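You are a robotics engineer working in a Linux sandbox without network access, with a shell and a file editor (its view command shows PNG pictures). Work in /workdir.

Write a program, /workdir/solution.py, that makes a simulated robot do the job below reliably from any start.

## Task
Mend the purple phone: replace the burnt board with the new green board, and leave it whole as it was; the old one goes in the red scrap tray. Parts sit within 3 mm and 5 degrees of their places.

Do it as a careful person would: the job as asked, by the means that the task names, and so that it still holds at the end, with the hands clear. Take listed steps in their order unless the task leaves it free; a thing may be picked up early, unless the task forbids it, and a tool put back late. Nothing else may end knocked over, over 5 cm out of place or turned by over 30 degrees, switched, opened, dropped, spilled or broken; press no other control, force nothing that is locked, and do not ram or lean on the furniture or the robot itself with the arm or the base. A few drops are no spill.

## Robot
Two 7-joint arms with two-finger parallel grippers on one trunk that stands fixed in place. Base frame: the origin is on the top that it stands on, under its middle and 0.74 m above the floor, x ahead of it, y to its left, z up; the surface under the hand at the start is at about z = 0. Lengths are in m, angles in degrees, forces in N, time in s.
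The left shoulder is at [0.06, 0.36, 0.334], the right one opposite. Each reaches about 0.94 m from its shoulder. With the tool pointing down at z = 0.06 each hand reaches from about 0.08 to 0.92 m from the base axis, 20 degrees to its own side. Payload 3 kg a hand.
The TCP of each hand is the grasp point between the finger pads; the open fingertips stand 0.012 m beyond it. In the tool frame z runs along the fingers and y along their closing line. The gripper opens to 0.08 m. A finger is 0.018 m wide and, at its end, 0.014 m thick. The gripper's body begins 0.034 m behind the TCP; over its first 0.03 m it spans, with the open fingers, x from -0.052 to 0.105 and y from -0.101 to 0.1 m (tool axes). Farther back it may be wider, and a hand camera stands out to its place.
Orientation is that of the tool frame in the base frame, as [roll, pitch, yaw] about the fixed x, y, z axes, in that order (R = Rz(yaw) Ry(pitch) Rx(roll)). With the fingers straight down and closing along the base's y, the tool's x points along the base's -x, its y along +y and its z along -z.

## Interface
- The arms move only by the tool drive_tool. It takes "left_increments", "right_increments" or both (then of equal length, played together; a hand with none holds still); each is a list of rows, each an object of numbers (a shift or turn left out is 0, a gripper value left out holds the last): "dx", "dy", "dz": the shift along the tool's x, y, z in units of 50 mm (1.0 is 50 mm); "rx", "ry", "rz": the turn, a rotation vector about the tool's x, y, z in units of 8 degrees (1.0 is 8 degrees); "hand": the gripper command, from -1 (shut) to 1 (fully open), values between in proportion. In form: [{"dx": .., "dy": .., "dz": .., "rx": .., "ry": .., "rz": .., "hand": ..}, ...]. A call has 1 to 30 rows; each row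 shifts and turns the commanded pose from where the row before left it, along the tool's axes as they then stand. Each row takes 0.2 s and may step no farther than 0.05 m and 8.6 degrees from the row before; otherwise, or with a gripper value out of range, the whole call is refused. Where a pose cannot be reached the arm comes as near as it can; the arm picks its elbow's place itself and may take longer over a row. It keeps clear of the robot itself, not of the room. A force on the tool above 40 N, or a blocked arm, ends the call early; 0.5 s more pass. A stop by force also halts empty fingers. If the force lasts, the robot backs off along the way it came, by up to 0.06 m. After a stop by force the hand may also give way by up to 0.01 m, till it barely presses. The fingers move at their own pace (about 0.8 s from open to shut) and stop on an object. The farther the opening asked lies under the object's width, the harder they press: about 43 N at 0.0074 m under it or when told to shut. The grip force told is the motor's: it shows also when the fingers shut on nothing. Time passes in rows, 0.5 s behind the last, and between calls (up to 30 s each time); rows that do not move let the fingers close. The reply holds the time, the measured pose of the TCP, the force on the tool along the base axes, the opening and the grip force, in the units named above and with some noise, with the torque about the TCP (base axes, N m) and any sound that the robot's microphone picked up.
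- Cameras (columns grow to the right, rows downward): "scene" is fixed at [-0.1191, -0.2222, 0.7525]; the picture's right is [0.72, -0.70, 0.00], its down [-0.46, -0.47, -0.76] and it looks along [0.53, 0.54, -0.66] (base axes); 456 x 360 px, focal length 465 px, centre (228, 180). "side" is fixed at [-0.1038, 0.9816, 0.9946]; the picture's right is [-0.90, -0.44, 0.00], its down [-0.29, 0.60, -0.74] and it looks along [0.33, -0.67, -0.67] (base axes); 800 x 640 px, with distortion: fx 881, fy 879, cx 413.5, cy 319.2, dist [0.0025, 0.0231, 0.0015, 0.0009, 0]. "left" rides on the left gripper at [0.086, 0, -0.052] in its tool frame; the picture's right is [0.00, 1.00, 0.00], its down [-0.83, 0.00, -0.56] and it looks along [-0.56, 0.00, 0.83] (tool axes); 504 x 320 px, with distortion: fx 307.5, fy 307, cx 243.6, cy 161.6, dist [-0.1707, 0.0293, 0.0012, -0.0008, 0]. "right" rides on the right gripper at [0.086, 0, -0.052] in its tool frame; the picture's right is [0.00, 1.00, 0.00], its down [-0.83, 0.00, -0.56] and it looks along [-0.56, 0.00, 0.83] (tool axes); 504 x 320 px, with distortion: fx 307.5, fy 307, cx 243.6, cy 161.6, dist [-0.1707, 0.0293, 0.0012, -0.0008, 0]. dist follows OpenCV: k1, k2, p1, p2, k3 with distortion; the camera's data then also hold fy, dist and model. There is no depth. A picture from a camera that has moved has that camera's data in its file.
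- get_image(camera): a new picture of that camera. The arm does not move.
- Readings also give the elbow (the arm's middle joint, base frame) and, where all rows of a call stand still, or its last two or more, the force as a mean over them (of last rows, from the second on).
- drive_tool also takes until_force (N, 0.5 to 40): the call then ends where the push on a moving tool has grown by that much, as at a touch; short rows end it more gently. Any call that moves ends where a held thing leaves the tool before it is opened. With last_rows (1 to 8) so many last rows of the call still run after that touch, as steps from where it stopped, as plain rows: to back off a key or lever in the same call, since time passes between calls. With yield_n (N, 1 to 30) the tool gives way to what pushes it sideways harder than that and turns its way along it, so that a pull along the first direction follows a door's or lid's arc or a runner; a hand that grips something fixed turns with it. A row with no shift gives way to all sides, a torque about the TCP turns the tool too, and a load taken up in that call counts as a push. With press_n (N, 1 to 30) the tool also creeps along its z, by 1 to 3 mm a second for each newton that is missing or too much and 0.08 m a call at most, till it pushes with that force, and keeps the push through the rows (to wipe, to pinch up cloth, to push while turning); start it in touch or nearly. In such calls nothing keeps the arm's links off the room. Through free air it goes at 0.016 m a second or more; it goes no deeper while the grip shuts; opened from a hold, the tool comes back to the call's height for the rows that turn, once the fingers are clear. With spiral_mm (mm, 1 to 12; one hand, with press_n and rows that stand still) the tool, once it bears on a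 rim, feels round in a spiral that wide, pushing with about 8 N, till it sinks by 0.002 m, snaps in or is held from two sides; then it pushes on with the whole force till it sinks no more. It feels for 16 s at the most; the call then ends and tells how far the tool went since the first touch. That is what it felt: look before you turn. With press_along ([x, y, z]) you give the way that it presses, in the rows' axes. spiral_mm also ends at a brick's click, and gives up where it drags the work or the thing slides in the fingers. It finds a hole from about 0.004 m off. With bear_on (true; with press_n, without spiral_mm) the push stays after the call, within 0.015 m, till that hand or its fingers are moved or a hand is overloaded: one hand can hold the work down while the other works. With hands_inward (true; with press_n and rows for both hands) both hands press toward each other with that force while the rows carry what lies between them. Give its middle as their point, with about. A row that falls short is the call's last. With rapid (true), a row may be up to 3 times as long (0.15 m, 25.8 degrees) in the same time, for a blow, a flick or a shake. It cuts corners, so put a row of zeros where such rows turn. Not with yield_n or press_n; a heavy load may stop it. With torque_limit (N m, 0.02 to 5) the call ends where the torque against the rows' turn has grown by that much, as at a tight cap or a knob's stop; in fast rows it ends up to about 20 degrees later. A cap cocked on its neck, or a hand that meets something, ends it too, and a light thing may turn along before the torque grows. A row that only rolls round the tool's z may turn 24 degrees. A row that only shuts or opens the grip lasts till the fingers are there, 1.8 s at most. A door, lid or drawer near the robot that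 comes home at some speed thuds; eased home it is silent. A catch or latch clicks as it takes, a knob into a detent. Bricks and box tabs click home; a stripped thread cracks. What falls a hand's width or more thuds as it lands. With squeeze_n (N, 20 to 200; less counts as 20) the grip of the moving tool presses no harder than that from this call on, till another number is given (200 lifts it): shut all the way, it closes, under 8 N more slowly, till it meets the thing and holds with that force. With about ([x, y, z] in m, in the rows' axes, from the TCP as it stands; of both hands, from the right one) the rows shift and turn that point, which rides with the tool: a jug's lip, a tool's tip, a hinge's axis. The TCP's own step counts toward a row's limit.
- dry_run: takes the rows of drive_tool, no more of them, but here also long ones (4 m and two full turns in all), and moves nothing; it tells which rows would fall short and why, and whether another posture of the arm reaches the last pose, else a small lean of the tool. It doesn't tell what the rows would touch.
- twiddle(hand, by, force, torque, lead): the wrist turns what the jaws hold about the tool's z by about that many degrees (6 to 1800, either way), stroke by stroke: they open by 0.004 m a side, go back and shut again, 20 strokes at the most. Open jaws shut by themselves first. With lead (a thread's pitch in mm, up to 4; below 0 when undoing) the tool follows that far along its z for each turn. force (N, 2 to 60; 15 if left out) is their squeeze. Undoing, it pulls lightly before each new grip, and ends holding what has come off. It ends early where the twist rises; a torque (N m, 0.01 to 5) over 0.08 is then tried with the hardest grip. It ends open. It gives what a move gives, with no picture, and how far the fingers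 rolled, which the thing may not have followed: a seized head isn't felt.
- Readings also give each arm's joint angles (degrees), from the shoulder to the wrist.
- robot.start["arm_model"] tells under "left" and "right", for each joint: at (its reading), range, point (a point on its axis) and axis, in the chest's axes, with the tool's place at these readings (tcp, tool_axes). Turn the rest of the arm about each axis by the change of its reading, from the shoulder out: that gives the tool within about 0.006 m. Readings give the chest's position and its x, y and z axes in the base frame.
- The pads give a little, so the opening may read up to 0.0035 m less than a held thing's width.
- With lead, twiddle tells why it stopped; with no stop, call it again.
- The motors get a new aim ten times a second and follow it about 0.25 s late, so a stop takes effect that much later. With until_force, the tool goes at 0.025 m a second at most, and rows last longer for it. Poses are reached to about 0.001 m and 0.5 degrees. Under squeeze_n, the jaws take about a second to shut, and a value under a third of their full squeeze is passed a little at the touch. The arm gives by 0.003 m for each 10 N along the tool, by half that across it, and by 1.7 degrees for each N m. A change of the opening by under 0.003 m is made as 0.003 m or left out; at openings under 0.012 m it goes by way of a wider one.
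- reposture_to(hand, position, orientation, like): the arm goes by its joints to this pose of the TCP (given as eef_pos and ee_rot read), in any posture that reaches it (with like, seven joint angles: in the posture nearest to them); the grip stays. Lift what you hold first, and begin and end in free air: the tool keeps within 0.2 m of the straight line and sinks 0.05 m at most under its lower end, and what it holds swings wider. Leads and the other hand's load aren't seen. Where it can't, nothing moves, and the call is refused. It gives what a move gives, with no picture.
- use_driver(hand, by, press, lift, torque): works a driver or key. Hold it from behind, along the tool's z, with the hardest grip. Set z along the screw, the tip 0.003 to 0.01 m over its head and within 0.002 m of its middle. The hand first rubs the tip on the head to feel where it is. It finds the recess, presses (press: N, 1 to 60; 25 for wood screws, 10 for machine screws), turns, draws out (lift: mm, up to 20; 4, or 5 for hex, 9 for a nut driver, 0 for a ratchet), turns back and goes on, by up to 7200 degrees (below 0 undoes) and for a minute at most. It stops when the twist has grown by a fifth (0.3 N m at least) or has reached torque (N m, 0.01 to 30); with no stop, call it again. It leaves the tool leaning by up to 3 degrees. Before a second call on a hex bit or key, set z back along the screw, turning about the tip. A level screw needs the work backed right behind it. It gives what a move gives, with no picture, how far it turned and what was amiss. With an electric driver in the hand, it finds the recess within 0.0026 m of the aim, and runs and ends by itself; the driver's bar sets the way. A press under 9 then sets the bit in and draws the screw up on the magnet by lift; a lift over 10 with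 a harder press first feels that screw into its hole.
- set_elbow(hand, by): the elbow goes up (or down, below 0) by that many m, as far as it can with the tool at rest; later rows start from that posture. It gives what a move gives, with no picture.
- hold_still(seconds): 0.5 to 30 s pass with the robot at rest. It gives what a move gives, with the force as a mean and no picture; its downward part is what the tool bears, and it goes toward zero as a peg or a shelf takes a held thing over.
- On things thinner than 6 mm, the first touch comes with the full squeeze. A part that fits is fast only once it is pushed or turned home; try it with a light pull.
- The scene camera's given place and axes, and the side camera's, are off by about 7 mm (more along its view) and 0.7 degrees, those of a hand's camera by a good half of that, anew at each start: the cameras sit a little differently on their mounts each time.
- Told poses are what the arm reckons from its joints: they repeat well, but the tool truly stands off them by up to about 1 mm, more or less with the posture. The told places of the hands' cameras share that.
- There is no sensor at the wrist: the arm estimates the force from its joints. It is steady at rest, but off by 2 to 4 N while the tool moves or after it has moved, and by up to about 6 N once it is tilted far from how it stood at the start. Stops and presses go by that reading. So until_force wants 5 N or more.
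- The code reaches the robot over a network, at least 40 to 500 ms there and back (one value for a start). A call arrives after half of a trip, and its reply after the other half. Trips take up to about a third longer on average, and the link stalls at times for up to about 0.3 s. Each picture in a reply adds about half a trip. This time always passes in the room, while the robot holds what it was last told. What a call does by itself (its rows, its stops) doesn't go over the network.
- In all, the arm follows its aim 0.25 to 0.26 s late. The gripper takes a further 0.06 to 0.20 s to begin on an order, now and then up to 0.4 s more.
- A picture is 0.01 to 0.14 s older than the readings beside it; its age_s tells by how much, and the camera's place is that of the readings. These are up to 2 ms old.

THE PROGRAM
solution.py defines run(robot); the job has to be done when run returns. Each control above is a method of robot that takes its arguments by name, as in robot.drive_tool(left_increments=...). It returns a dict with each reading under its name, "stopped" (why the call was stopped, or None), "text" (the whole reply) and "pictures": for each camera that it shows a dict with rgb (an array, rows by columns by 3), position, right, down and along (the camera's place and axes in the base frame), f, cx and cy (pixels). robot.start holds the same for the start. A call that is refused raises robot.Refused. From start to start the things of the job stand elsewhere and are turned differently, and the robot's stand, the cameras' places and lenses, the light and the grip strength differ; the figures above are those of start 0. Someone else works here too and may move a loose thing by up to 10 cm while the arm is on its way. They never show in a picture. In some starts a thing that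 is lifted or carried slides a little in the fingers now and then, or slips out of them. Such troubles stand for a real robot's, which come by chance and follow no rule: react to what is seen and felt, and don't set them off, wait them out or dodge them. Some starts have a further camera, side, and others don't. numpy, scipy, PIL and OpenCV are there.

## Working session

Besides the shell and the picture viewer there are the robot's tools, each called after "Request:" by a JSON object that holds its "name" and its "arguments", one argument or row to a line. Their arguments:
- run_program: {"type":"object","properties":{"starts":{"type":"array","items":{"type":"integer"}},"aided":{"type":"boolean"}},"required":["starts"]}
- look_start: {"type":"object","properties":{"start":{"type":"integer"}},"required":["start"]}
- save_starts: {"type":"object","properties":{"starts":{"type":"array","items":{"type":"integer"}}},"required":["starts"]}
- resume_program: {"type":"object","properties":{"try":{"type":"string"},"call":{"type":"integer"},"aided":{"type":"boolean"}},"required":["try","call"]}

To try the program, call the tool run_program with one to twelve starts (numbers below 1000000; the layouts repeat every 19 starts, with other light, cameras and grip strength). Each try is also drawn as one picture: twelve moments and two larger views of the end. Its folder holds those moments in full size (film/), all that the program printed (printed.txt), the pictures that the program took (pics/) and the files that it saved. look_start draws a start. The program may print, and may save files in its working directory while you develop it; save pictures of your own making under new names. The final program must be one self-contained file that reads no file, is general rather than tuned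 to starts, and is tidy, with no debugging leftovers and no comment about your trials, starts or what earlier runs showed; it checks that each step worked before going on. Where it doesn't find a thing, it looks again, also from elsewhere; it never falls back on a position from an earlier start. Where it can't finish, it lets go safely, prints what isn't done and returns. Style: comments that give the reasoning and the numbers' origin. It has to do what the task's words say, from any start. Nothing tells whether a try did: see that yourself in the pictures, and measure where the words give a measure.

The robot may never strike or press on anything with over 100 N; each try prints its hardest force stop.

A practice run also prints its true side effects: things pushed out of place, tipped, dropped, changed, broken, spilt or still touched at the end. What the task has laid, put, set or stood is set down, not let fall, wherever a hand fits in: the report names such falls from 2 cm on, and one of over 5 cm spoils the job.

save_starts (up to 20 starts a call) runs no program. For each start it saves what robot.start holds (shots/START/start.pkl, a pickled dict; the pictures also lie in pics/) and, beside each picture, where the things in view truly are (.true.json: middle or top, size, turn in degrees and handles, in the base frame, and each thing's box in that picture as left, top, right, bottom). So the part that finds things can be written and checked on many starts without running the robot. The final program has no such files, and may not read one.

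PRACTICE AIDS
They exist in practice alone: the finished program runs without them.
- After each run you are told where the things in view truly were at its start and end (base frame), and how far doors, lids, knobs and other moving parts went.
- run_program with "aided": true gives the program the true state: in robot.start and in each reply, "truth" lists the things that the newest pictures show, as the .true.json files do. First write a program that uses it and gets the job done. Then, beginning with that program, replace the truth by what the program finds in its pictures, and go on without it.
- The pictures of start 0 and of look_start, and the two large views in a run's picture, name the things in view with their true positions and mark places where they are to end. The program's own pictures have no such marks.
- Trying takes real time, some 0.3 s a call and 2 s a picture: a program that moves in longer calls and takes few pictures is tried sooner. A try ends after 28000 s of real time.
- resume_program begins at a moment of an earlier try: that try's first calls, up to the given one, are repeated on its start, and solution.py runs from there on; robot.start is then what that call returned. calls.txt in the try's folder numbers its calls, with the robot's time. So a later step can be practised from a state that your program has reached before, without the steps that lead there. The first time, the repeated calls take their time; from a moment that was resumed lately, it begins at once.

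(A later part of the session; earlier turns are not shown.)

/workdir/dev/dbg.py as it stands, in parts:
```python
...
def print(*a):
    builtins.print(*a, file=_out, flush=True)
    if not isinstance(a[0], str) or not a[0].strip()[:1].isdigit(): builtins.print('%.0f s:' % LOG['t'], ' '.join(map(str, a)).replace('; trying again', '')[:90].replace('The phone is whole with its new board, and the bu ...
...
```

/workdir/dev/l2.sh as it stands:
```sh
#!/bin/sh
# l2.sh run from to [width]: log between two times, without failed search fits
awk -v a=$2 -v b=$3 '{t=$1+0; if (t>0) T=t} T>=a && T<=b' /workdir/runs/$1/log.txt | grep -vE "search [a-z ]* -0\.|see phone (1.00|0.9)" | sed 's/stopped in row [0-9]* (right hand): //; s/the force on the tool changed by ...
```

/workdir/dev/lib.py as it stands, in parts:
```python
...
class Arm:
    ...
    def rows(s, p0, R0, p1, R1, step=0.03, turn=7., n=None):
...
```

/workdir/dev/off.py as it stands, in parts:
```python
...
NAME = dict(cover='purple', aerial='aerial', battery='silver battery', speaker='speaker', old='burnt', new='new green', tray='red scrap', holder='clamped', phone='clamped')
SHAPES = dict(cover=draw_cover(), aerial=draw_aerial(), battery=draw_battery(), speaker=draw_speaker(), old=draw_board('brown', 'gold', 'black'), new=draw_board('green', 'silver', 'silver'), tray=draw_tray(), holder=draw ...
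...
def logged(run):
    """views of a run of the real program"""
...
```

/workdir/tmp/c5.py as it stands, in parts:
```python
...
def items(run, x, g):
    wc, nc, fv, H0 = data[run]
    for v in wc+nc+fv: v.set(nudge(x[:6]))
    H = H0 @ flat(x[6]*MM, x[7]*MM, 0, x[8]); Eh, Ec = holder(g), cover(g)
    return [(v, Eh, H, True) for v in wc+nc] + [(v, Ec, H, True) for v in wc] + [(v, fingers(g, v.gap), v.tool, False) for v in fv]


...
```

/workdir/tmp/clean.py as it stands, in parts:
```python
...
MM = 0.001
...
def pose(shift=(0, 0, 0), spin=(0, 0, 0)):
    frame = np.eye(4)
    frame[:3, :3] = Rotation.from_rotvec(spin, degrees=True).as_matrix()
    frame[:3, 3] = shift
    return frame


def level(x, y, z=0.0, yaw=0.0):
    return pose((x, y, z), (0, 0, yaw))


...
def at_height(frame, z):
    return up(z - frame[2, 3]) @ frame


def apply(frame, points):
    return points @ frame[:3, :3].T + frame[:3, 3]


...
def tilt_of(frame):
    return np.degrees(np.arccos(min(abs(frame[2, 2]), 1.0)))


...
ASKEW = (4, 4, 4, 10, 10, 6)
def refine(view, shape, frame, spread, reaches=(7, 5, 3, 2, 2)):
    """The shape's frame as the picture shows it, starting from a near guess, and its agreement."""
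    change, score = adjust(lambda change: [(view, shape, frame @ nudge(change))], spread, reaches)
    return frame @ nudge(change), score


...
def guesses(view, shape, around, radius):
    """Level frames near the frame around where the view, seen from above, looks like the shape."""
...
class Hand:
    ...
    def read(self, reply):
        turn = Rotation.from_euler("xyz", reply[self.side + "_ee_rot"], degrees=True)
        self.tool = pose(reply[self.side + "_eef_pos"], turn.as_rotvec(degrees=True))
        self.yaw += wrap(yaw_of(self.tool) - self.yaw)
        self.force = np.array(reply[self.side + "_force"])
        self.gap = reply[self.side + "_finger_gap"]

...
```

View /workdir/start0/pics/000_scene.png

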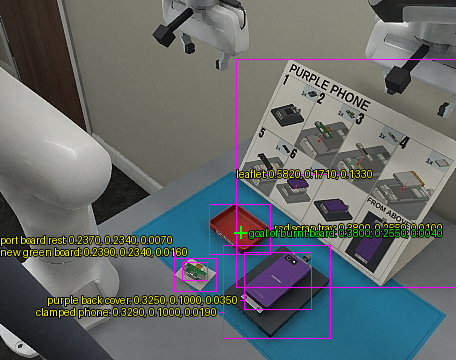

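```bash
cd /workdir; for r in runs/0{16,17,18,19,20,21,22,23,24}_start*; do echo "== $r: $(cat $r/printed.txt | tr '\n' '|' | cut -c1-250)"; done; grep -l "left the\|leaves\|slip" runs/0{16,17,18,19,20,21,22,23,24}_start*/log.txt
```

```text
== runs/016_start0:   17.8   #1 get_ready search phone 0.84 [324.9 100.8 0.0 yaw 0.1 tilt 0.0] d  T ([0.329, 0.1, 0.019], 0.0, 0)|  17.8 CALIBRATE|  32.9     mount [ 0.7  1.4 -9.1  0.1 -0.4  0.5] [325.2 100.3 0.8 yaw -0.6 tilt 0.0]|  32.9   #1 get_ready search scrap tra
== runs/016_start2:   14.7   #1 get_ready search phone 0.80 [323.3 149.3 0.0 yaw 0.0 tilt 0.0] d  T ([0.329, 0.15, 0.019], 0.0, 0)|  14.7 CALIBRATE|  26.1     mount [-0.3  1.   8.5 -0.3 -0.1 -0.5] [324.1 149.0 0.7 yaw 0.0 tilt 0.0]|  26.1   #1 get_ready search scrap tra
== runs/016_start4:   22.6   #1 get_ready search phone 0.84 [323.2 48.5 -0.0 yaw 0.2 tilt 0.1] d  T ([0.329, 0.05, 0.019], 0.0, 0)|  22.6 CALIBRATE|  39.8     mount [ 2.  -0.   1.9 -0.1  0.3  0.1] [324.0 50.6 0.1 yaw 0.1 tilt 0.1]|  39.8   #1 get_ready search scrap tray
== runs/017_start0: 137 s: speaker: it is not seen between the fingers; trying again|397 s: The phone is whole with its new board, and the burnt one is in the scrap tray.|
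== runs/017_start2: 205 s: new board: it had to be gripped anew; trying again|382 s: The phone is whole with its new board, and the burnt one is in the scrap tray.|
== runs/017_start4: 123 s: battery: it left the fingers; trying again|440 s: The phone is whole with its new board, and the burnt one is in the scrap tray.|
== runs/018_start101: 136 s: burnt board: it did not come off; trying again|147 s: burnt board: the arm fell short; trying again|292 s: The phone is whole with its new board, and the burnt one is in the scrap tray.|
== runs/018_start103: 126 s: speaker: stopped in row 9 (right hand): the force on the tool passed its limit at 40 N (the readings are from after the stop); the commanded pose is now the measured one; trying again|133 s: speaker: stopped in row 8 (right hand): the force on
== runs/018_start106: 363 s: aerial: it does not lie in its seat; trying again|426 s: The phone is whole with its new board, and the burnt one is in the scrap tray.|
== runs/018_start107: 345 s: The phone is whole with its new board, and the burnt one is in the scrap tray.|
== runs/018_start108: 164 s: new board: stopped in row 5 (right hand): the force on the tool passed its limit at 40 N (the readings are from after the stop); the commanded pose is now the measured one; trying again|186 s: new board: it has to be gripped anew; trying again
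== runs/018_start109: 386 s: The phone is whole with its new board, and the burnt one is in the scrap tray.|
== runs/018_start110: 340 s: The phone is whole with its new board, and the burnt one is in the scrap tray.|
== runs/018_start111: 140 s: new board: it is out of reach; trying again|141 s: new board: it is out of reach; trying again|142 s: new board: it is out of reach; trying again|143 s: new board: it is out of reach; trying again|144 s: new board: it is out of reach; trying a
== runs/019_start101: [274.0 48.9 44.2 yaw 0.1 tilt 0.2] 0.0449 [-0.6  0.3  3.5]|0 [274.0 48.9 44.2 yaw 0.1 tilt 0.2] aim 45.7 [-0.2  0.8  0.9] 0.0449 open 0 |1 [274.0 48.8 44.3 yaw 0.1 tilt 0.2] aim 47.2 [ 0.   1.7 -5.8] 0.0449 open 0 |2 [274.0 48.8 44.3 yaw -0.1 tilt 0.
== runs/020_start101: pre [274.0 48.8 44.3 yaw 0.2 tilt 0.1] [ 0.9  3.3 -7.6] [0.04, 0.01, -0.01] 0.0449 open 0 |roll 1 [273.9 49.0 44.5 yaw -0.1 tilt 0.7] [ 0.2  0.9 -9.2] [0.26, 0.0, -0.06] 0.0449 open 0 |roll 2 [273.9 49.1 44.7 yaw -0.1 tilt 1.3] [ 0.2 -0.5 -9. ] [0.5,
== runs/021_start101: pre [273.9 48.9 44.3 yaw 0.3 tilt 0.2] [ 0.9  3.4 -7.9] 0.0449 open 0 |x -1 [273.8 48.9 44.3 yaw 0.4 tilt 0.2] [ 0.7  3.2 -7.7] 0.0449 open 0 |x -2 [273.6 48.6 44.4 yaw 0.3 tilt 0.1] [ 5.2  3.9 -8.2] 0.0449 open 0 |x -3 [273.3 48.6 44.4 yaw 0.2 tilt 
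== runs/022_start101: 136 s: burnt board: the fingers closed to 54 mm; trying again|158 s: burnt board: it left the fingers; trying again|190 s: burnt board: it does not stay where it was seen; trying again|217 s: burnt board: it does not stay where it was seen; trying ag
== runs/022_start109: 160 s: speaker: stopped in row 9 (right hand): the force on the tool passed its limit at 40 N (the readings are from after the stop); the commanded pose is now the measured one; trying again|213 s: The phone is whole with its new board, and the burnt
== runs/022_start120: 163 s: The phone is whole with its new board, and the burnt one is in the scrap tray.|['back cover 8 slow', 'aerial 3 slow', 'battery 11 slow', 'speaker 2 slow', 'burnt board 3 slow']|
== runs/022_start121: 151 s: The phone is whole with its new board, and the burnt one is in the scrap tray.|['back cover 8 slow', 'aerial 0 grip', 'battery 13 slow', 'speaker 2 slow', 'burnt board 14 slow']|
== runs/022_start122: 74 s: aerial: stopped in row 9 (right hand): the force on the tool passed its limit at 40 N (the readings are from after the stop); the commanded pose is now the measured one; trying again|126 s: speaker: stopped in row 8 (right hand): the force on t
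== runs/022_start123: 198 s: The phone is whole with its new board, and the burnt one is in the scrap tray.|['back cover 11 slow', 'aerial 2 slow', 'battery 12 slow', 'speaker -1 slow', 'burnt board 12 slow']|
== runs/022_start124: 177 s: The phone is whole with its new board, and the burnt one is in the scrap tray.|['back cover 6 slow', 'aerial 0 grip', 'battery 0 grip', 'speaker 0 grip', 'burnt board 8 slow']|
== runs/022_start125: 192 s: The phone is whole with its new board, and the burnt one is in the scrap tray.|['back cover 10 slow', 'aerial -1 slow', 'battery 10 slow', 'speaker 0 grip', 'burnt board 13 slow']|
== runs/022_start126: 160 s: The phone is whole with its new board, and the burnt one is in the scrap tray.|['back cover 10 slow', 'aerial 6 slow', 'battery 9 slow', 'speaker -0 slow', 'burnt board 9 slow']|
== runs/022_start127: 164 s: The phone is whole with its new board, and the burnt one is in the scrap tray.|['back cover 10 slow', 'aerial 10 slow', 'battery 12 slow', 'speaker 2 slow', 'burnt board 14 slow']|
== runs/022_start128: 115 s: battery: it left the fingers; trying again|160 s: battery: it does not stay where it was seen; trying again|198 s: battery: it does not stay where it was seen; trying again|237 s: battery: it does not stay where it was seen; trying again|275 s
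== runs/022_start129: 87 s: aerial: stopped in row 8 (right hand): the force on the tool passed its limit at 40 N (the readings are from after the stop); the commanded pose is now the measured one; trying again|161 s: burnt board: the fingers closed to 54 mm; trying again
== runs/023_start101: 145 s: burnt board: it left the fingers|180 s: burnt board: the arm fell short|343 s: OK|
== runs/023_start111: 179 s: new board: it has to be gripped anew|277 s: battery: it has to be gripped anew|301 s: battery: it has to be gripped anew|346 s: battery: it has to be gripped anew|368 s: battery: it has to be gripped anew|399 s: battery: it has to be gripped a
== runs/023_start128: 404 s: OK|
== runs/024_start101: 306 s: OK|
== runs/024_start109: 407 s: OK|
== runs/024_start111: 184 s: new board: it has to be gripped anew|349 s: OK|
runs/017_start4/log.txt
runs/022_start101/log.txt
runs/022_start128/log.txt
runs/023_start101/log.txtgrep: runs/016_start*/log.txt: No such file or directory
```

```bash
cd /workdir; dev/l2.sh 017_start4 105 150; echo; dev/l2.sh 022_start128 100 135; echo; dev/l2.sh 022_start101 130 175; echo; dev/l2.sh 023_start101 125 185
```

```text
 120.0 heard: pop -> open 3
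 120.0 #20 take see battery 0.94 [318.6 50.8 44.4 yaw 0.2 tilt 0.5] T ([0.32, 0.05, 0.048], 0.0, 0)
 120.0 gap 42.9 hold [-0.5 -0.9 -0.6 0.3 0.8 -0.1] F [ 0.4 -0.1 -0.9]
 120.0 LAY_ASIDE battery
 122.8 stop: the held thing left the tool; the commanded pose is now the [385.5 -96.9 56.1 yaw 0.3 tilt 1.1] F [-0.2 1.8 1.1] gap 0.0205
battery: it left the fingers; trying again
 125.5 TAKE battery
 128.8 #21 see battery -0.14 [380.2 -96.9 -0.1 yaw 1.6 tilt 0.0] d T ([0.372, -0.066, 0.013], 0.0, 0)
 128.8 #21 search battery 1.00 [371.1 -65.2 8.9 yaw 0.4 tilt 0.1] T ([0.372, -0.066, 0.013], 0.0, 0)
 134.1 #22 see battery 1.00 [371.1 -65.6 9.1 yaw 0.5 tilt 0.1] T ([0.372, -0.066, 0.013], 0.0, 0)
 140.2 #23 see battery 1.00 [371.2 -65.5 9.3 yaw 0.5 tilt 0.1] T ([0.372, -0.066, 0.013], 0.0, 0)
 144.2 #24 take see battery 0.90 [371.4 -65.2 42.9 yaw 0.7 tilt 0.6] T ([0.372, -0.066, 0.046], 0.0, 0)
 144.2 gap 42.9 hold [-0.3 -0.9 -0.5 -0.2 0.1 -0.1] F [ 0.2 1. -1.2]
 144.2 LAY_ASIDE battery
 146.6 #25 lay_aside/carry see battery 0.96 [409.1 -144.7 43.4 yaw 0.7 tilt 0.8] T ([0.41, -0.146, 0.047], 0.0, 0)

 111.3 heard: pop -> open 3
 113.3 #20 take see battery 0.97 [319.2 49.9 43.9 yaw 0.1 tilt 0.0] T ([0.319, 0.05, 0.047], 0.0, 0)
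 113.3 gap 42.8 hold [-0.3 0. -0.4 -0. 0.2 -0.3] F [-0.4 0.8 -1.4]
 113.3 LAY_ASIDE battery
 115.3 stop: the held thing left the tool; the commanded pose is now the [364.3 -47.3 56.7 yaw -0.1 tilt 0.2] F [-0.7 1.4 -0.4] gap 0.0202
battery: it left the fingers; trying again
 117.6 TAKE battery
 120.5 #21 see battery -0.17 [360.9 -47.7 -0.0 yaw -4.3 tilt 0.0] d T ([0.347, -0.019, 0.014], 0.0, 30)
 120.5 HUNT battery
 126.3 #22 /sight/hunt search battery 0.95 [346.8 -17.4 8.8 yaw 0.8 tilt 33.4] T ([0.347, -0.019, 0.014], 0.0, 30)
 132.7 #23 see battery 0.90 [347.0 -16.1 10.6 yaw 0.3 tilt 30.4] T ([0.347, -0.019, 0.014], 0.0, 30)

burnt board: the fingers closed to 54 mm; trying again
 138.6 TAKE burnt board
 155.4 heard: pop -> open 5
 156.2 #32 take see burnt board 0.77 [272.9 49.2 43.3 yaw 0.3 tilt 6.0] T ([0.28, 0.05, 0.045], 0.0, 6)
 156.2 gap 44.9 hold [ 1. 0.1 0.8 -0.1 -6.1 -0.2] F [-0.1 0.8 -0.3]
 156.2 LAY_ASIDE burnt board
 157.9 stop: the held thing left the tool; the commanded pose is now the [280.7 -83.3 57.0 yaw 0.0 tilt 4.2] F [ 0.8 0.5 -0.6] gap 0.0205
burnt board: it left the fingers; trying again
 159.7 TAKE burnt board
 161.8 #33 see burnt board -0.24 [275.7 -83.5 -0.5 yaw -0.8 tilt 0.0] d T ([0.269, -0.048, 0.008], 6.0, 22)
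 161.8 #33 search burnt board 0.77 [262.5 -49.2 4.2 yaw 6.7 tilt 19.2] T ([0.269, -0.048, 0.008], 6.0, 22)
 166.0 #34 see burnt board 0.80 [262.8 -48.7 4.3 yaw 6.5 tilt 19.2] T ([0.269, -0.048, 0.008], 6.0, 22)
 169.8 stop: touch [257.9 -49.6 28.9 yaw 6.7 tilt 19.5] F [-0.7 -0.4 0.7] gap 0.0614
 169.8 #35 see burnt board 0.81 [261.8 -48.7 3.9 yaw 6.6 tilt 19.2] T ([0.269, -0.048, 0.008], 6.0, 22)
 172.9 #36 see burnt board 0.87 [262.9 -48.8 4.3 yaw 6.3 tilt 19.2] T ([0.269, -0.048, 0.008], 6.0, 22)

 125.9 stop: touch [308.1 -74.3 12.9 yaw 0.3 tilt 0.1] F [0. 0.5 0.5] gap 0.0473
 125.9 release at [308.1 -74.3 12.9 yaw 0.3 tilt 0.1] part-seat [ 27.7 -123.5 -32.2 -0. 0.1 -0.1] hold [-6.3 -0.1 0.2 -0.1 0.1 0.4]
 129.9 #27 lay_aside/set_down see speaker 1.00 [310.7 -74.2 -0.5 yaw 0.1 tilt 0.0] T ([0.31, -0.074, 0.002], 0.0, 0)
 129.9 TAKE burnt board
 143.5 #30 take see burnt board -0.54 [269.5 48.1 40.5 yaw 0.2 tilt 1.4] d T ([0.279, 0.049, 0.043], 0.0, 4)
 143.5 gap 44.9 hold [-0. 0. 0. 0. 0. -0.] F [ -1.8 1.3 -12.8]
 143.5 SCRAP burnt board
 144.8 stop: the held thing left the tool; the commanded pose is now the [301.6 92.4 57.0 yaw 0.1 tilt 0.2] F [0.1 0.9 0.5] gap 0.0262
burnt board: it left the fingers; trying again
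 146.6 TAKE burnt board
 146.6 grasp [ 0. 0. 18.1] turn -0 rel tilt 0 tool [301.6 92.4 17.5 yaw 0.0 tilt 0.0] room 0 bite 0.0
 148.9 #31 see burnt board -0.23 [303.6 93.9 -0.6 yaw 2.1 tilt 0.0] d T ([0.283, 0.062, 0.034], -5.0, 0)
 148.9 HUNT burnt board
 160.1 #33 /sight/hunt search burnt board 0.77 [274.7 63.0 33.5 yaw -4.1 tilt 7.6] T ([0.283, 0.062, 0.034], -5.0, 0)
 169.7 #34 see burnt board 0.74 [276.4 62.5 31.1 yaw -4.9 tilt 0.6] T ([0.283, 0.062, 0.034], -5.0, 0)
 176.7 #35 see burnt board 0.84 [276.0 62.6 31.0 yaw -5.0 tilt 0.6] T ([0.283, 0.062, 0.034], -5.0, 0)
 179.8 heard: pop -> open 5
burnt board: the arm fell short; trying again
 179.8 SCRAP burnt board
 183.1 #36 scrap/carry see burnt board 0.67 [371.4 204.4 42.4 yaw 0.0 tilt 5.2] T ([0.378, 0.205, 0.045], 0.0, 5)
 183.1 #36 scrap/carry see scrap tray 0.94 [381.3 204.5 -0.6 yaw -0.2 tilt 0.0] T ([0.38, 0.205, 0.01], 0.0, 0)
```

```bash
cd /workdir; cat > dev/f1.py <<'EOF'
exec(open('/workdir/dev/off.py').read())
for run in ['025_start130','025_start131','025_start132','025_start133','022_start128','022_start101']:
    V=logged(run); rows={}
    for n,v in V.items():
        for t in v.truth:
            for k,nm in NAME.items():
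                if k in('holder','phone','tray'): continue
                if nm in t['name'] and t['tilt']>7 and (v.rec['held'] is None):
                    rows.setdefault((k,tuple(t['centre']),t['yaw']+90,t['tilt']),[]).append(n)
    for k,ns in rows.items(): print(run,k,ns[:12],len(ns))
v=V[34]; t0=time.time()
for i in range(10): refine(v,SHAPES['old'],v.rec['fits'][0][2],ASKEW,(10,7,5,3,2,2))
print((time.time()-t0)/10); t0=time.time(); guesses(v,SHAPES['old'],v.rec['fits'][0][2],0.11); print(time.time()-t0)
print(v.truth)
EOF
OMP_NUM_THREADS=1 python dev/f1.py
```

```text
025_start130 ('cover', (0.287, 0.03, 0.017), 9.0, 19) [11, 12, 13, 14, 15, 16, 17, 18, 19, 20, 21, 22] 15
025_start130 ('cover', (0.29, 0.014, 0.013), 0.0, 16) [26, 27, 28, 29, 30] 5
025_start130 ('aerial', (0.23, 0.088, 0.037), -6.0, 10) [37, 38, 39, 40, 41] 5
025_start131 ('cover', (0.337, -0.022, 0.016), 0.0, 22) [11, 12, 13, 14, 15, 16, 17, 18, 19, 20, 21, 22] 65
025_start132 ('cover', (0.346, -0.03, 0.014), -1.0, 18) [11, 12, 13, 14] 4
025_start132 ('aerial', (0.313, -0.015, 0.011), -1.0, 17) [21, 22, 23, 24, 25, 26, 27, 28, 29, 30, 31, 32] 67
025_start133 ('cover', (0.342, 0.032, 0.017), 0.0, 25) [11, 12, 13, 14, 15] 5
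025_start133 ('cover', (0.343, 0.015, 0.013), 0.0, 16) [16, 17, 18] 3
025_start133 ('aerial', (0.303, 0.038, 0.012), 21.0, 18) [25, 26, 27, 28, 29, 30, 31, 32, 33, 34] 10
025_start133 ('battery', (0.305, 0.028, 0.013), 7.0, 24) [41, 42, 43, 44, 45] 5
025_start133 ('speaker', (0.287, 0.088, 0.035), -6.0, 170) [52, 53, 54, 55, 56, 57, 58, 59, 60, 61, 62, 63] 65
022_start128 ('battery', (0.347, -0.019, 0.014), 0.0, 30) [21, 22, 23, 24, 25, 26, 27, 28, 29, 30, 31, 32] 60
022_start101 ('old', (0.269, -0.048, 0.008), 6.0, 22) [33, 34, 35, 36, 37, 38, 39, 40, 41, 42, 43, 44] 31
0.009029722213745118
0.5813841819763184
[{'name': 'new green board', 'centre': [0.292, 0.257, 0.016], 'size': [0.046, 0.032, 0.006], 'yaw': -103.0, 'tilt': 0, 'foot_top_z': [0.013, 0.019]}, {'name': 'white speaker bar', 'centre': [0.345, -0.145, 0.002], 'size': [0.048, 0.009, 0.005], 'yaw': -89.0, 'tilt': 0, 'foot_top_z': [0.0, 0.005]}, {'name': 'silver battery pack', 'centre': [0.409, -0.145, 0.003], 'size': [0.044, 0.061, 0.006], 'yaw': -90.0, 'tilt': 0, 'foot_top_z': [0.0, 0.006]}, {'name': 'black aerial cover', 'centre': [0.288, -0.067, 0.004], 'size': [0.053, 0.022, 0.007], 'yaw': -87.0, 'tilt': 0, 'foot_top_z': [0.0, 0.007]}, {'name': 'purple back cover', 'centre': [0.385, -0.066, 0.005], 'size': [0.058, 0.126, 0.01], 'yaw': -90.0, 'tilt': 0, 'foot_top_z': [0.0, 0.01]}, {'name': 'burnt board', 'centre': [0.269, -0.048, 0.008], 'size': [0.046, 0.032, 0.006], 'yaw': -84.0, 'tilt': 22, 'foot_top_z': [-0.001, 0.016]}, {'name': 'scrap', 'top': [0.38, 0.205, 0.004], 'size': [0.104, 0.079], 'yaw': -90.0}, {'name': 'clamped phone', 'centre': [0.325, 0.049, 0.019], 'size': [0.12, 0.178, 0.038], 'yaw': -89.0, 'tilt': 0, 'foot_top_z': [0.0, 0.038]}, {'name': 'red scrap tray', 'centre': [0.38, 0.205, 0.01], 'size':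 [0.11, 0.085, 0.02], 'yaw': -90.0, 'tilt': 0, 'foot_top_z': [0.0, 0.02]}, {'name': 'green battery cell', 'centre': [0.248, -0.355, 0.013], 'size': [0.064, 0.018, 0.018], 'yaw': -90.0, 'tilt': 0, 'foot_top_z': [0.004, 0.022]}, {'name': 'green battery cell', 'centre': [0.286, -0.355, 0.013], 'size': [0.064, 0.018, 0.018], 'yaw': -90.0, 'tilt': 0, 'foot_top_z': [0.004, 0.022]}, {'name': 'port board rest', 'centre': [0.29, 0.257, 0.007], 'size': [0.064, 0.052, 0.013], 'yaw': -103.0, 'tilt': 0, 'foot_top_z': [0.0, 0.013]}, {'name': 'white cell rest', 'centre': [0.305, -0.355, 0.003], 'size': [0.06, 0.15, 0.006], 'yaw': -90.0, 'tilt': 0, 'foot_top_z': [0.0, 0.006]}, {'name': 'green battery cell', 'centre': [0.324, -0.355, 0.013], 'size': [0.064, 0.018, 0.018], 'yaw': -90.0, 'tilt': 0, 'foot_top_z': [0.004, 0.022]}, {'name': 'green battery cell', 'centre': [0.362, -0.355, 0.013], 'size': [0.064, 0.018, 0.018], 'yaw': -90.0, 'tilt': 0, 'foot_top_z': [0.004, 0.022]}, {'name': 'leaflet', 'centre': [0.581, 0.138, 0.133], 'size': [0.42, 0.193, 0.265], 'yaw': -86.0, 'tilt': 0, 'foot_top_z': [0.0, 0.265]}]
```

```bash
cd /workdir; cat > dev/f2.py <<'EOF'
exec(open('/workdir/dev/off.py').read())
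CASES=[('025_start130','cover',[11,12,13,14,16,26,27,28]),('025_start130','aerial',[37,38,39,40]),('025_start131','cover',[11,12,13,14,15,16]),('025_start132','cover',[11,12,13,14]),
('025_start132','aerial',[21,22,23,24,25,26,27,28]),('025_start133','cover',[11,12,13,14,16,17]),('025_start133','aerial',[25,26,27,28,29,30]),('025_start133','battery',[41,42,43,44]),
('022_start128','battery',[21,22,23,24]),('022_start101','old',[33,34,35,36])]
SUPPORTS=(0,0.0135,0.034)
WIDE=(10,7,5,3,2,2)
TILTS=[pose(spin=s) for s in ((0,0,0),(20,0,0),(-20,0,0),(0,20,0),(0,-20,0))]
def centre(k,f): return apply(f,np.array([0.007 if k in('old','new') else 0,0,SHAPES[k].blocks[0][4]/2]))
def search(v,k,around,radius):
    sh=SHAPES[k]; fits=[]
    for h in SUPPORTS:
        st=guesses(v,sh,at_height(around,h),radius)
        fits+=[(*refine(v,sh,s@t,ASKEW,WIDE),h,i,j) for i,s in enumerate(st) for j,t in enumerate(TILTS)]
    fits=sorted(fits,key=score_of,reverse=True)
    pol=[(*refine(v,sh,f[0],ASKEW),*f[2:]) for f in fits[:6]]
    return fits,sorted(pol,key=score_of,reverse=True)
cache={}
for run,k,ns in CASES[int(sys.argv[1])::2]:
    V=cache.setdefault(run,None) or logged(run); cache[run]=V
    for n in ns:
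        v=V[n]; t=[t for t in v.truth if NAME[k] in t['name']]
        if not t: print(run,k,n,'not in view'); continue
        t=t[0]; c=np.array(t['centre'])
        t0=time.time(); fits,pol=search(v,k,level(c[0]+0.01,c[1]-0.03,0,0),0.08)
        def s(f): return '%.2f e%s tilt %.0f h%d g%d t%d'%(f[1],np.round((centre(k,f[0])-c)/MM).astype(int),tilt_of(f[0]),f[2]*1000,f[3],f[4])
        wrong=[f for f in fits+pol if norm(centre(k,f[0])-c)>0.008]
        print(run[-3:],k,n,'z%.0f'%(v.tool[2,3]/MM),'T',t['tilt'],'|',s(fits[0]),'|',s(pol[0]),'| wrong %.2f'%max([f[1] for f in wrong]+[0]),'%.1fs'%(time.time()-t0))
EOF
export OMP_NUM_THREADS=1; python dev/f2.py 0 > tmp/o0 & python dev/f2.py 1 > tmp/o1; wait; cat tmp/o0 tmp/o1
```

```text
130 cover 11 z79 T 19 | 0.47 e[ 4 48 22] tilt 16 h34 g6 t1 | 0.48 e[ 4 48 22] tilt 16 h34 g6 t1 | wrong 0.48 1.9s
130 cover 12 z64 T 19 | 0.95 e[ 0 -1  0] tilt 18 h13 g4 t1 | 0.95 e[ 0 -1  0] tilt 18 h13 g4 t1 | wrong 0.81 1.8s
130 cover 13 z120 T 19 | 0.88 e[ 0 -3 -1] tilt 24 h13 g2 t0 | 0.88 e[ 0 -3 -1] tilt 24 h13 g2 t0 | wrong 0.76 2.0s
130 cover 14 z121 T 19 | 0.80 e[ 0 -4 -3] tilt 24 h0 g7 t0 | 0.82 e[-1 -4 -2] tilt 24 h0 g7 t0 | wrong 0.80 2.0s
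130 cover 16 z64 T 19 | 0.97 e[ 0 -1  0] tilt 18 h13 g3 t1 | 0.96 e[ 0 -1  0] tilt 18 h13 g3 t1 | wrong 0.56 2.0s
130 cover 26 z79 T 16 | 1.00 e[0 0 0] tilt 16 h13 g4 t0 | 1.00 e[ 0  0 -1] tilt 16 h13 g4 t0 | wrong 0.65 2.0s
130 cover 27 z120 T 16 | 0.99 e[-1 -1 -2] tilt 16 h0 g0 t4 | 0.97 e[-1 -1 -1] tilt 17 h0 g0 t4 | wrong 0.72 2.0s
130 cover 28 z70 T 16 | 1.00 e[ 0  0 -1] tilt 16 h0 g5 t0 | 1.00 e[0 0 0] tilt 16 h0 g5 t0 | wrong 0.62 2.1s
131 cover 11 z81 T 22 | 0.38 e[-10 -46   2] tilt 15 h13 g2 t1 | 0.38 e[-10 -46   2] tilt 15 h13 g2 t1 | wrong 0.38 2.1s
131 cover 12 z60 T 22 | 0.98 e[2 1 0] tilt 22 h0 g4 t0 | 0.98 e[2 1 0] tilt 22 h0 g4 t0 | wrong 0.83 2.0s
131 cover 13 z81 T 22 | 1.00 e[2 0 0] tilt 22 h0 g3 t0 | 1.00 e[2 0 0] tilt 22 h0 g3 t0 | wrong 0.78 2.0s
131 cover 14 z31 T 22 | 1.00 e[2 1 0] tilt 22 h13 g6 t1 | 1.00 e[2 1 0] tilt 22 h13 g6 t1 | wrong 0.45 2.1s
131 cover 15 z81 T 22 | 0.99 e[2 1 0] tilt 22 h0 g3 t0 | 0.99 e[2 1 0] tilt 22 h0 g3 t0 | wrong 0.75 2.0s
131 cover 16 z32 T 22 | 1.00 e[2 1 0] tilt 22 h13 g7 t1 | 1.00 e[2 1 0] tilt 22 h13 g7 t1 | wrong 0.47 2.0s
132 aerial 21 z80 T 17 | 0.97 e[ 6 -4 -8] tilt 13 h0 g5 t0 | 0.98 e[ 5 -3 -7] tilt 14 h0 g5 t0 | wrong 0.98 2.4s
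132 aerial 22 z65 T 17 | 0.85 e[ 0 -5  6] tilt 15 h13 g6 t1 | 0.99 e[ 0 -3  4] tilt 14 h13 g6 t1 | wrong 0.85 2.4s
132 aerial 23 z120 T 17 | 0.83 e[ 1  0 -5] tilt 22 h0 g5 t4 | 0.99 e[-1  0 -2] tilt 15 h0 g5 t4 | wrong 0.58 2.5s
132 aerial 24 z120 T 17 | 0.96 e[ 1  0 -5] tilt 10 h0 g0 t4 | 0.97 e[ 0  0 -3] tilt 8 h0 g0 t2 | wrong 0.87 2.6s
132 aerial 25 z64 T 17 | 0.66 e[ -3 -10   6] tilt 29 h13 g7 t1 | 0.71 e[ -3 -10   6] tilt 31 h13 g7 t1 | wrong 0.71 2.5s
132 aerial 26 z120 T 17 | 0.98 e[ 0  0 -3] tilt 15 h0 g0 t1 | 0.99 e[-1  0 -1] tilt 17 h0 g0 t1 | wrong 0.72 2.5s
132 aerial 27 z64 T 17 | 0.70 e[ -3 -10   6] tilt 30 h13 g3 t1 | 0.73 e[-3 -9  5] tilt 32 h13 g3 t1 | wrong 0.73 2.4s
132 aerial 28 z119 T 17 | 1.00 e[-1  0  2] tilt 18 h13 g0 t0 | 1.00 e[-1  0  2] tilt 19 h13 g0 t0 | wrong 0.70 2.5s
133 aerial 25 z79 T 18 | 0.91 e[ 2 -2 -3] tilt 19 h0 g2 t1 | 0.91 e[ 1 -1 -2] tilt 19 h0 g2 t1 | wrong 0.87 2.5s
133 aerial 26 z64 T 18 | 0.95 e[-3 -4 -5] tilt 14 h0 g2 t4 | 0.95 e[-2 -2 -3] tilt 16 h0 g2 t4 | wrong 0.92 2.5s
133 aerial 27 z66 T 18 | 0.80 e[-1 -1  0] tilt 18 h0 g0 t1 | 0.87 e[-2  1  2] tilt 19 h0 g0 t1 | wrong 0.61 2.5s
133 aerial 28 z70 T 18 | 0.84 e[-1  0  0] tilt 17 h0 g4 t1 | 0.85 e[-2  1  2] tilt 18 h0 g4 t1 | wrong 0.65 2.4s
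133 aerial 29 z72 T 18 | 1.00 e[-3  1  4] tilt 20 h13 g0 t1 | 1.00 e[-2  1  3] tilt 20 h13 g0 t1 | wrong 0.71 2.4s
133 aerial 30 z72 T 18 | 1.00 e[-3  2  4] tilt 20 h13 g6 t1 | 1.00 e[-2  2  4] tilt 20 h13 g6 t1 | wrong 0.59 2.4s
128 battery 21 z64 T 30 | 1.00 e[ 0  1 -1] tilt 30 h0 g6 t1 | 1.00 e[ 0  1 -1] tilt 30 h0 g6 t1 | wrong 0.76 2.3s
128 battery 22 z121 T 30 | 1.00 e[ 0  1 -2] tilt 29 h0 g0 t1 | 1.00 e[ 0  1 -1] tilt 30 h0 g0 t1 | wrong 0.83 2.4s
128 battery 23 z64 T 30 | 0.82 e[83 29 14] tilt 21 h13 g2 t2 | 0.78 e[83 33 15] tilt 24 h13 g2 t2 | wrong 0.82 2.3s
128 battery 24 z43 T 30 | 0.61 e[ 15   8 -23] tilt 28 h0 g6 t0 | 0.72 e[ 15   8 -24] tilt 30 h0 g6 t0 | wrong 0.72 2.4s
130 aerial 37 z80 T 10 | 0.47 e[ 89 -42 -19] tilt 63 h13 g6 t3 | 0.64 e[ 91 -42 -18] tilt 66 h13 g6 t3 | wrong 0.64 2.3s
130 aerial 38 z64 T 10 | 0.98 e[0 0 0] tilt 8 h34 g6 t0 | 0.98 e[0 0 0] tilt 9 h34 g6 t2 | wrong 0.43 2.3s
130 aerial 39 z120 T 10 | 0.99 e[-1  0  4] tilt 16 h34 g6 t1 | 0.99 e[-1  0  4] tilt 17 h34 g6 t1 | wrong 0.47 2.4s
130 aerial 40 z71 T 10 | 0.50 e[  8  16 -32] tilt 2 h0 g0 t4 | 0.46 e[  8  19 -32] tilt 5 h0 g0 t4 | wrong 0.50 2.5s
132 cover 11 z79 T 18 | 0.50 e[-18  19   8] tilt 12 h13 g6 t0 | 0.54 e[-20  20   9] tilt 11 h13 g6 t0 | wrong 0.54 2.0s
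132 cover 12 z64 T 18 | 1.00 e[ 1 -1  0] tilt 18 h13 g2 t0 | 1.00 e[ 1 -1  0] tilt 18 h13 g2 t0 | wrong 0.60 2.0s
132 cover 13 z80 T 18 | 1.00 e[1 0 0] tilt 17 h0 g2 t0 | 1.00 e[1 0 0] tilt 18 h0 g2 t0 | wrong 0.58 2.2s
132 cover 14 z28 T 18 | 0.75 e[0 2 1] tilt 8 h13 g6 t0 | 0.77 e[0 2 1] tilt 8 h13 g6 t0 | wrong 0.66 2.1s
133 cover 11 z79 T 25 | 0.40 e[-3 48 23] tilt 16 h34 g6 t1 | 0.38 e[-6 46 22] tilt 13 h34 g6 t2 | wrong 0.40 2.1s
133 cover 12 z63 T 25 | 0.69 e[-28   2  26] tilt 11 h34 g5 t4 | 0.72 e[-28   2  26] tilt 11 h34 g5 t4 | wrong 0.72 2.0s
133 cover 13 z120 T 25 | 0.83 e[-2  0 -9] tilt 19 h0 g0 t4 | 0.73 e[-1 -1 -2] tilt 27 h13 g0 t1 | wrong 0.83 1.9s
133 cover 14 z120 T 25 | 0.98 e[-1  0 -1] tilt 26 h0 g2 t0 | 0.98 e[-1  0 -1] tilt 27 h0 g2 t0 | wrong 0.58 1.9s
133 cover 16 z76 T 16 | 0.99 e[ 0  0 -1] tilt 16 h0 g3 t3 | 0.99 e[ 0  0 -1] tilt 16 h0 g3 t3 | wrong 0.64 2.0s
133 cover 17 z78 T 16 | 1.00 e[ 0  0 -1] tilt 16 h0 g2 t4 | 1.00 e[0 0 0] tilt 16 h0 g2 t4 | wrong 0.59 1.9s
133 battery 41 z79 T 24 | 0.35 e[ 16 -45   2] tilt 23 h13 g7 t3 | 0.35 e[ 16 -45   3] tilt 23 h13 g7 t3 | wrong 0.35 2.3s
133 battery 42 z64 T 24 | 0.59 e[ 39 -78   5] tilt 29 h0 g1 t1 | 0.59 e[ 39 -78   5] tilt 30 h0 g1 t1 | wrong 0.59 2.3s
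133 battery 43 z69 T 24 | 1.00 e[-1  0  0] tilt 24 h13 g4 t4 | 0.99 e[-1  0 -1] tilt 24 h13 g4 t4 | wrong 0.62 2.4s
133 battery 44 z69 T 24 | 1.00 e[-1  0 -1] tilt 24 h0 g0 t0 | 1.00 e[-1  0 -1] tilt 24 h0 g0 t0 | wrong 0.77 2.3s
101 old 33 z64 T 22 | 0.87 e[-1 -1  1] tilt 22 h13 g0 t4 | 0.85 e[0 0 0] tilt 22 h13 g0 t4 | wrong 0.49 2.7s
101 old 34 z65 T 22 | 0.85 e[ 82 -97  -6] tilt 23 h0 g3 t0 | 0.81 e[49 35 34] tilt 17 h34 g2 t0 | wrong 0.85 2.6s
101 old 35 z29 T 22 | 0.61 e[30 10 -8] tilt 11 h0 g3 t3 | 0.63 e[-18  -5   8] tilt 21 h13 g1 t1 | wrong 0.63 2.7s
101 old 36 z65 T 22 | 0.84 e[ 82 -97  -6] tilt 23 h0 g3 t0 | 0.81 e[ 83 -98  -7] tilt 23 h0 g3 t0 | wrong 0.84 2.7s
```

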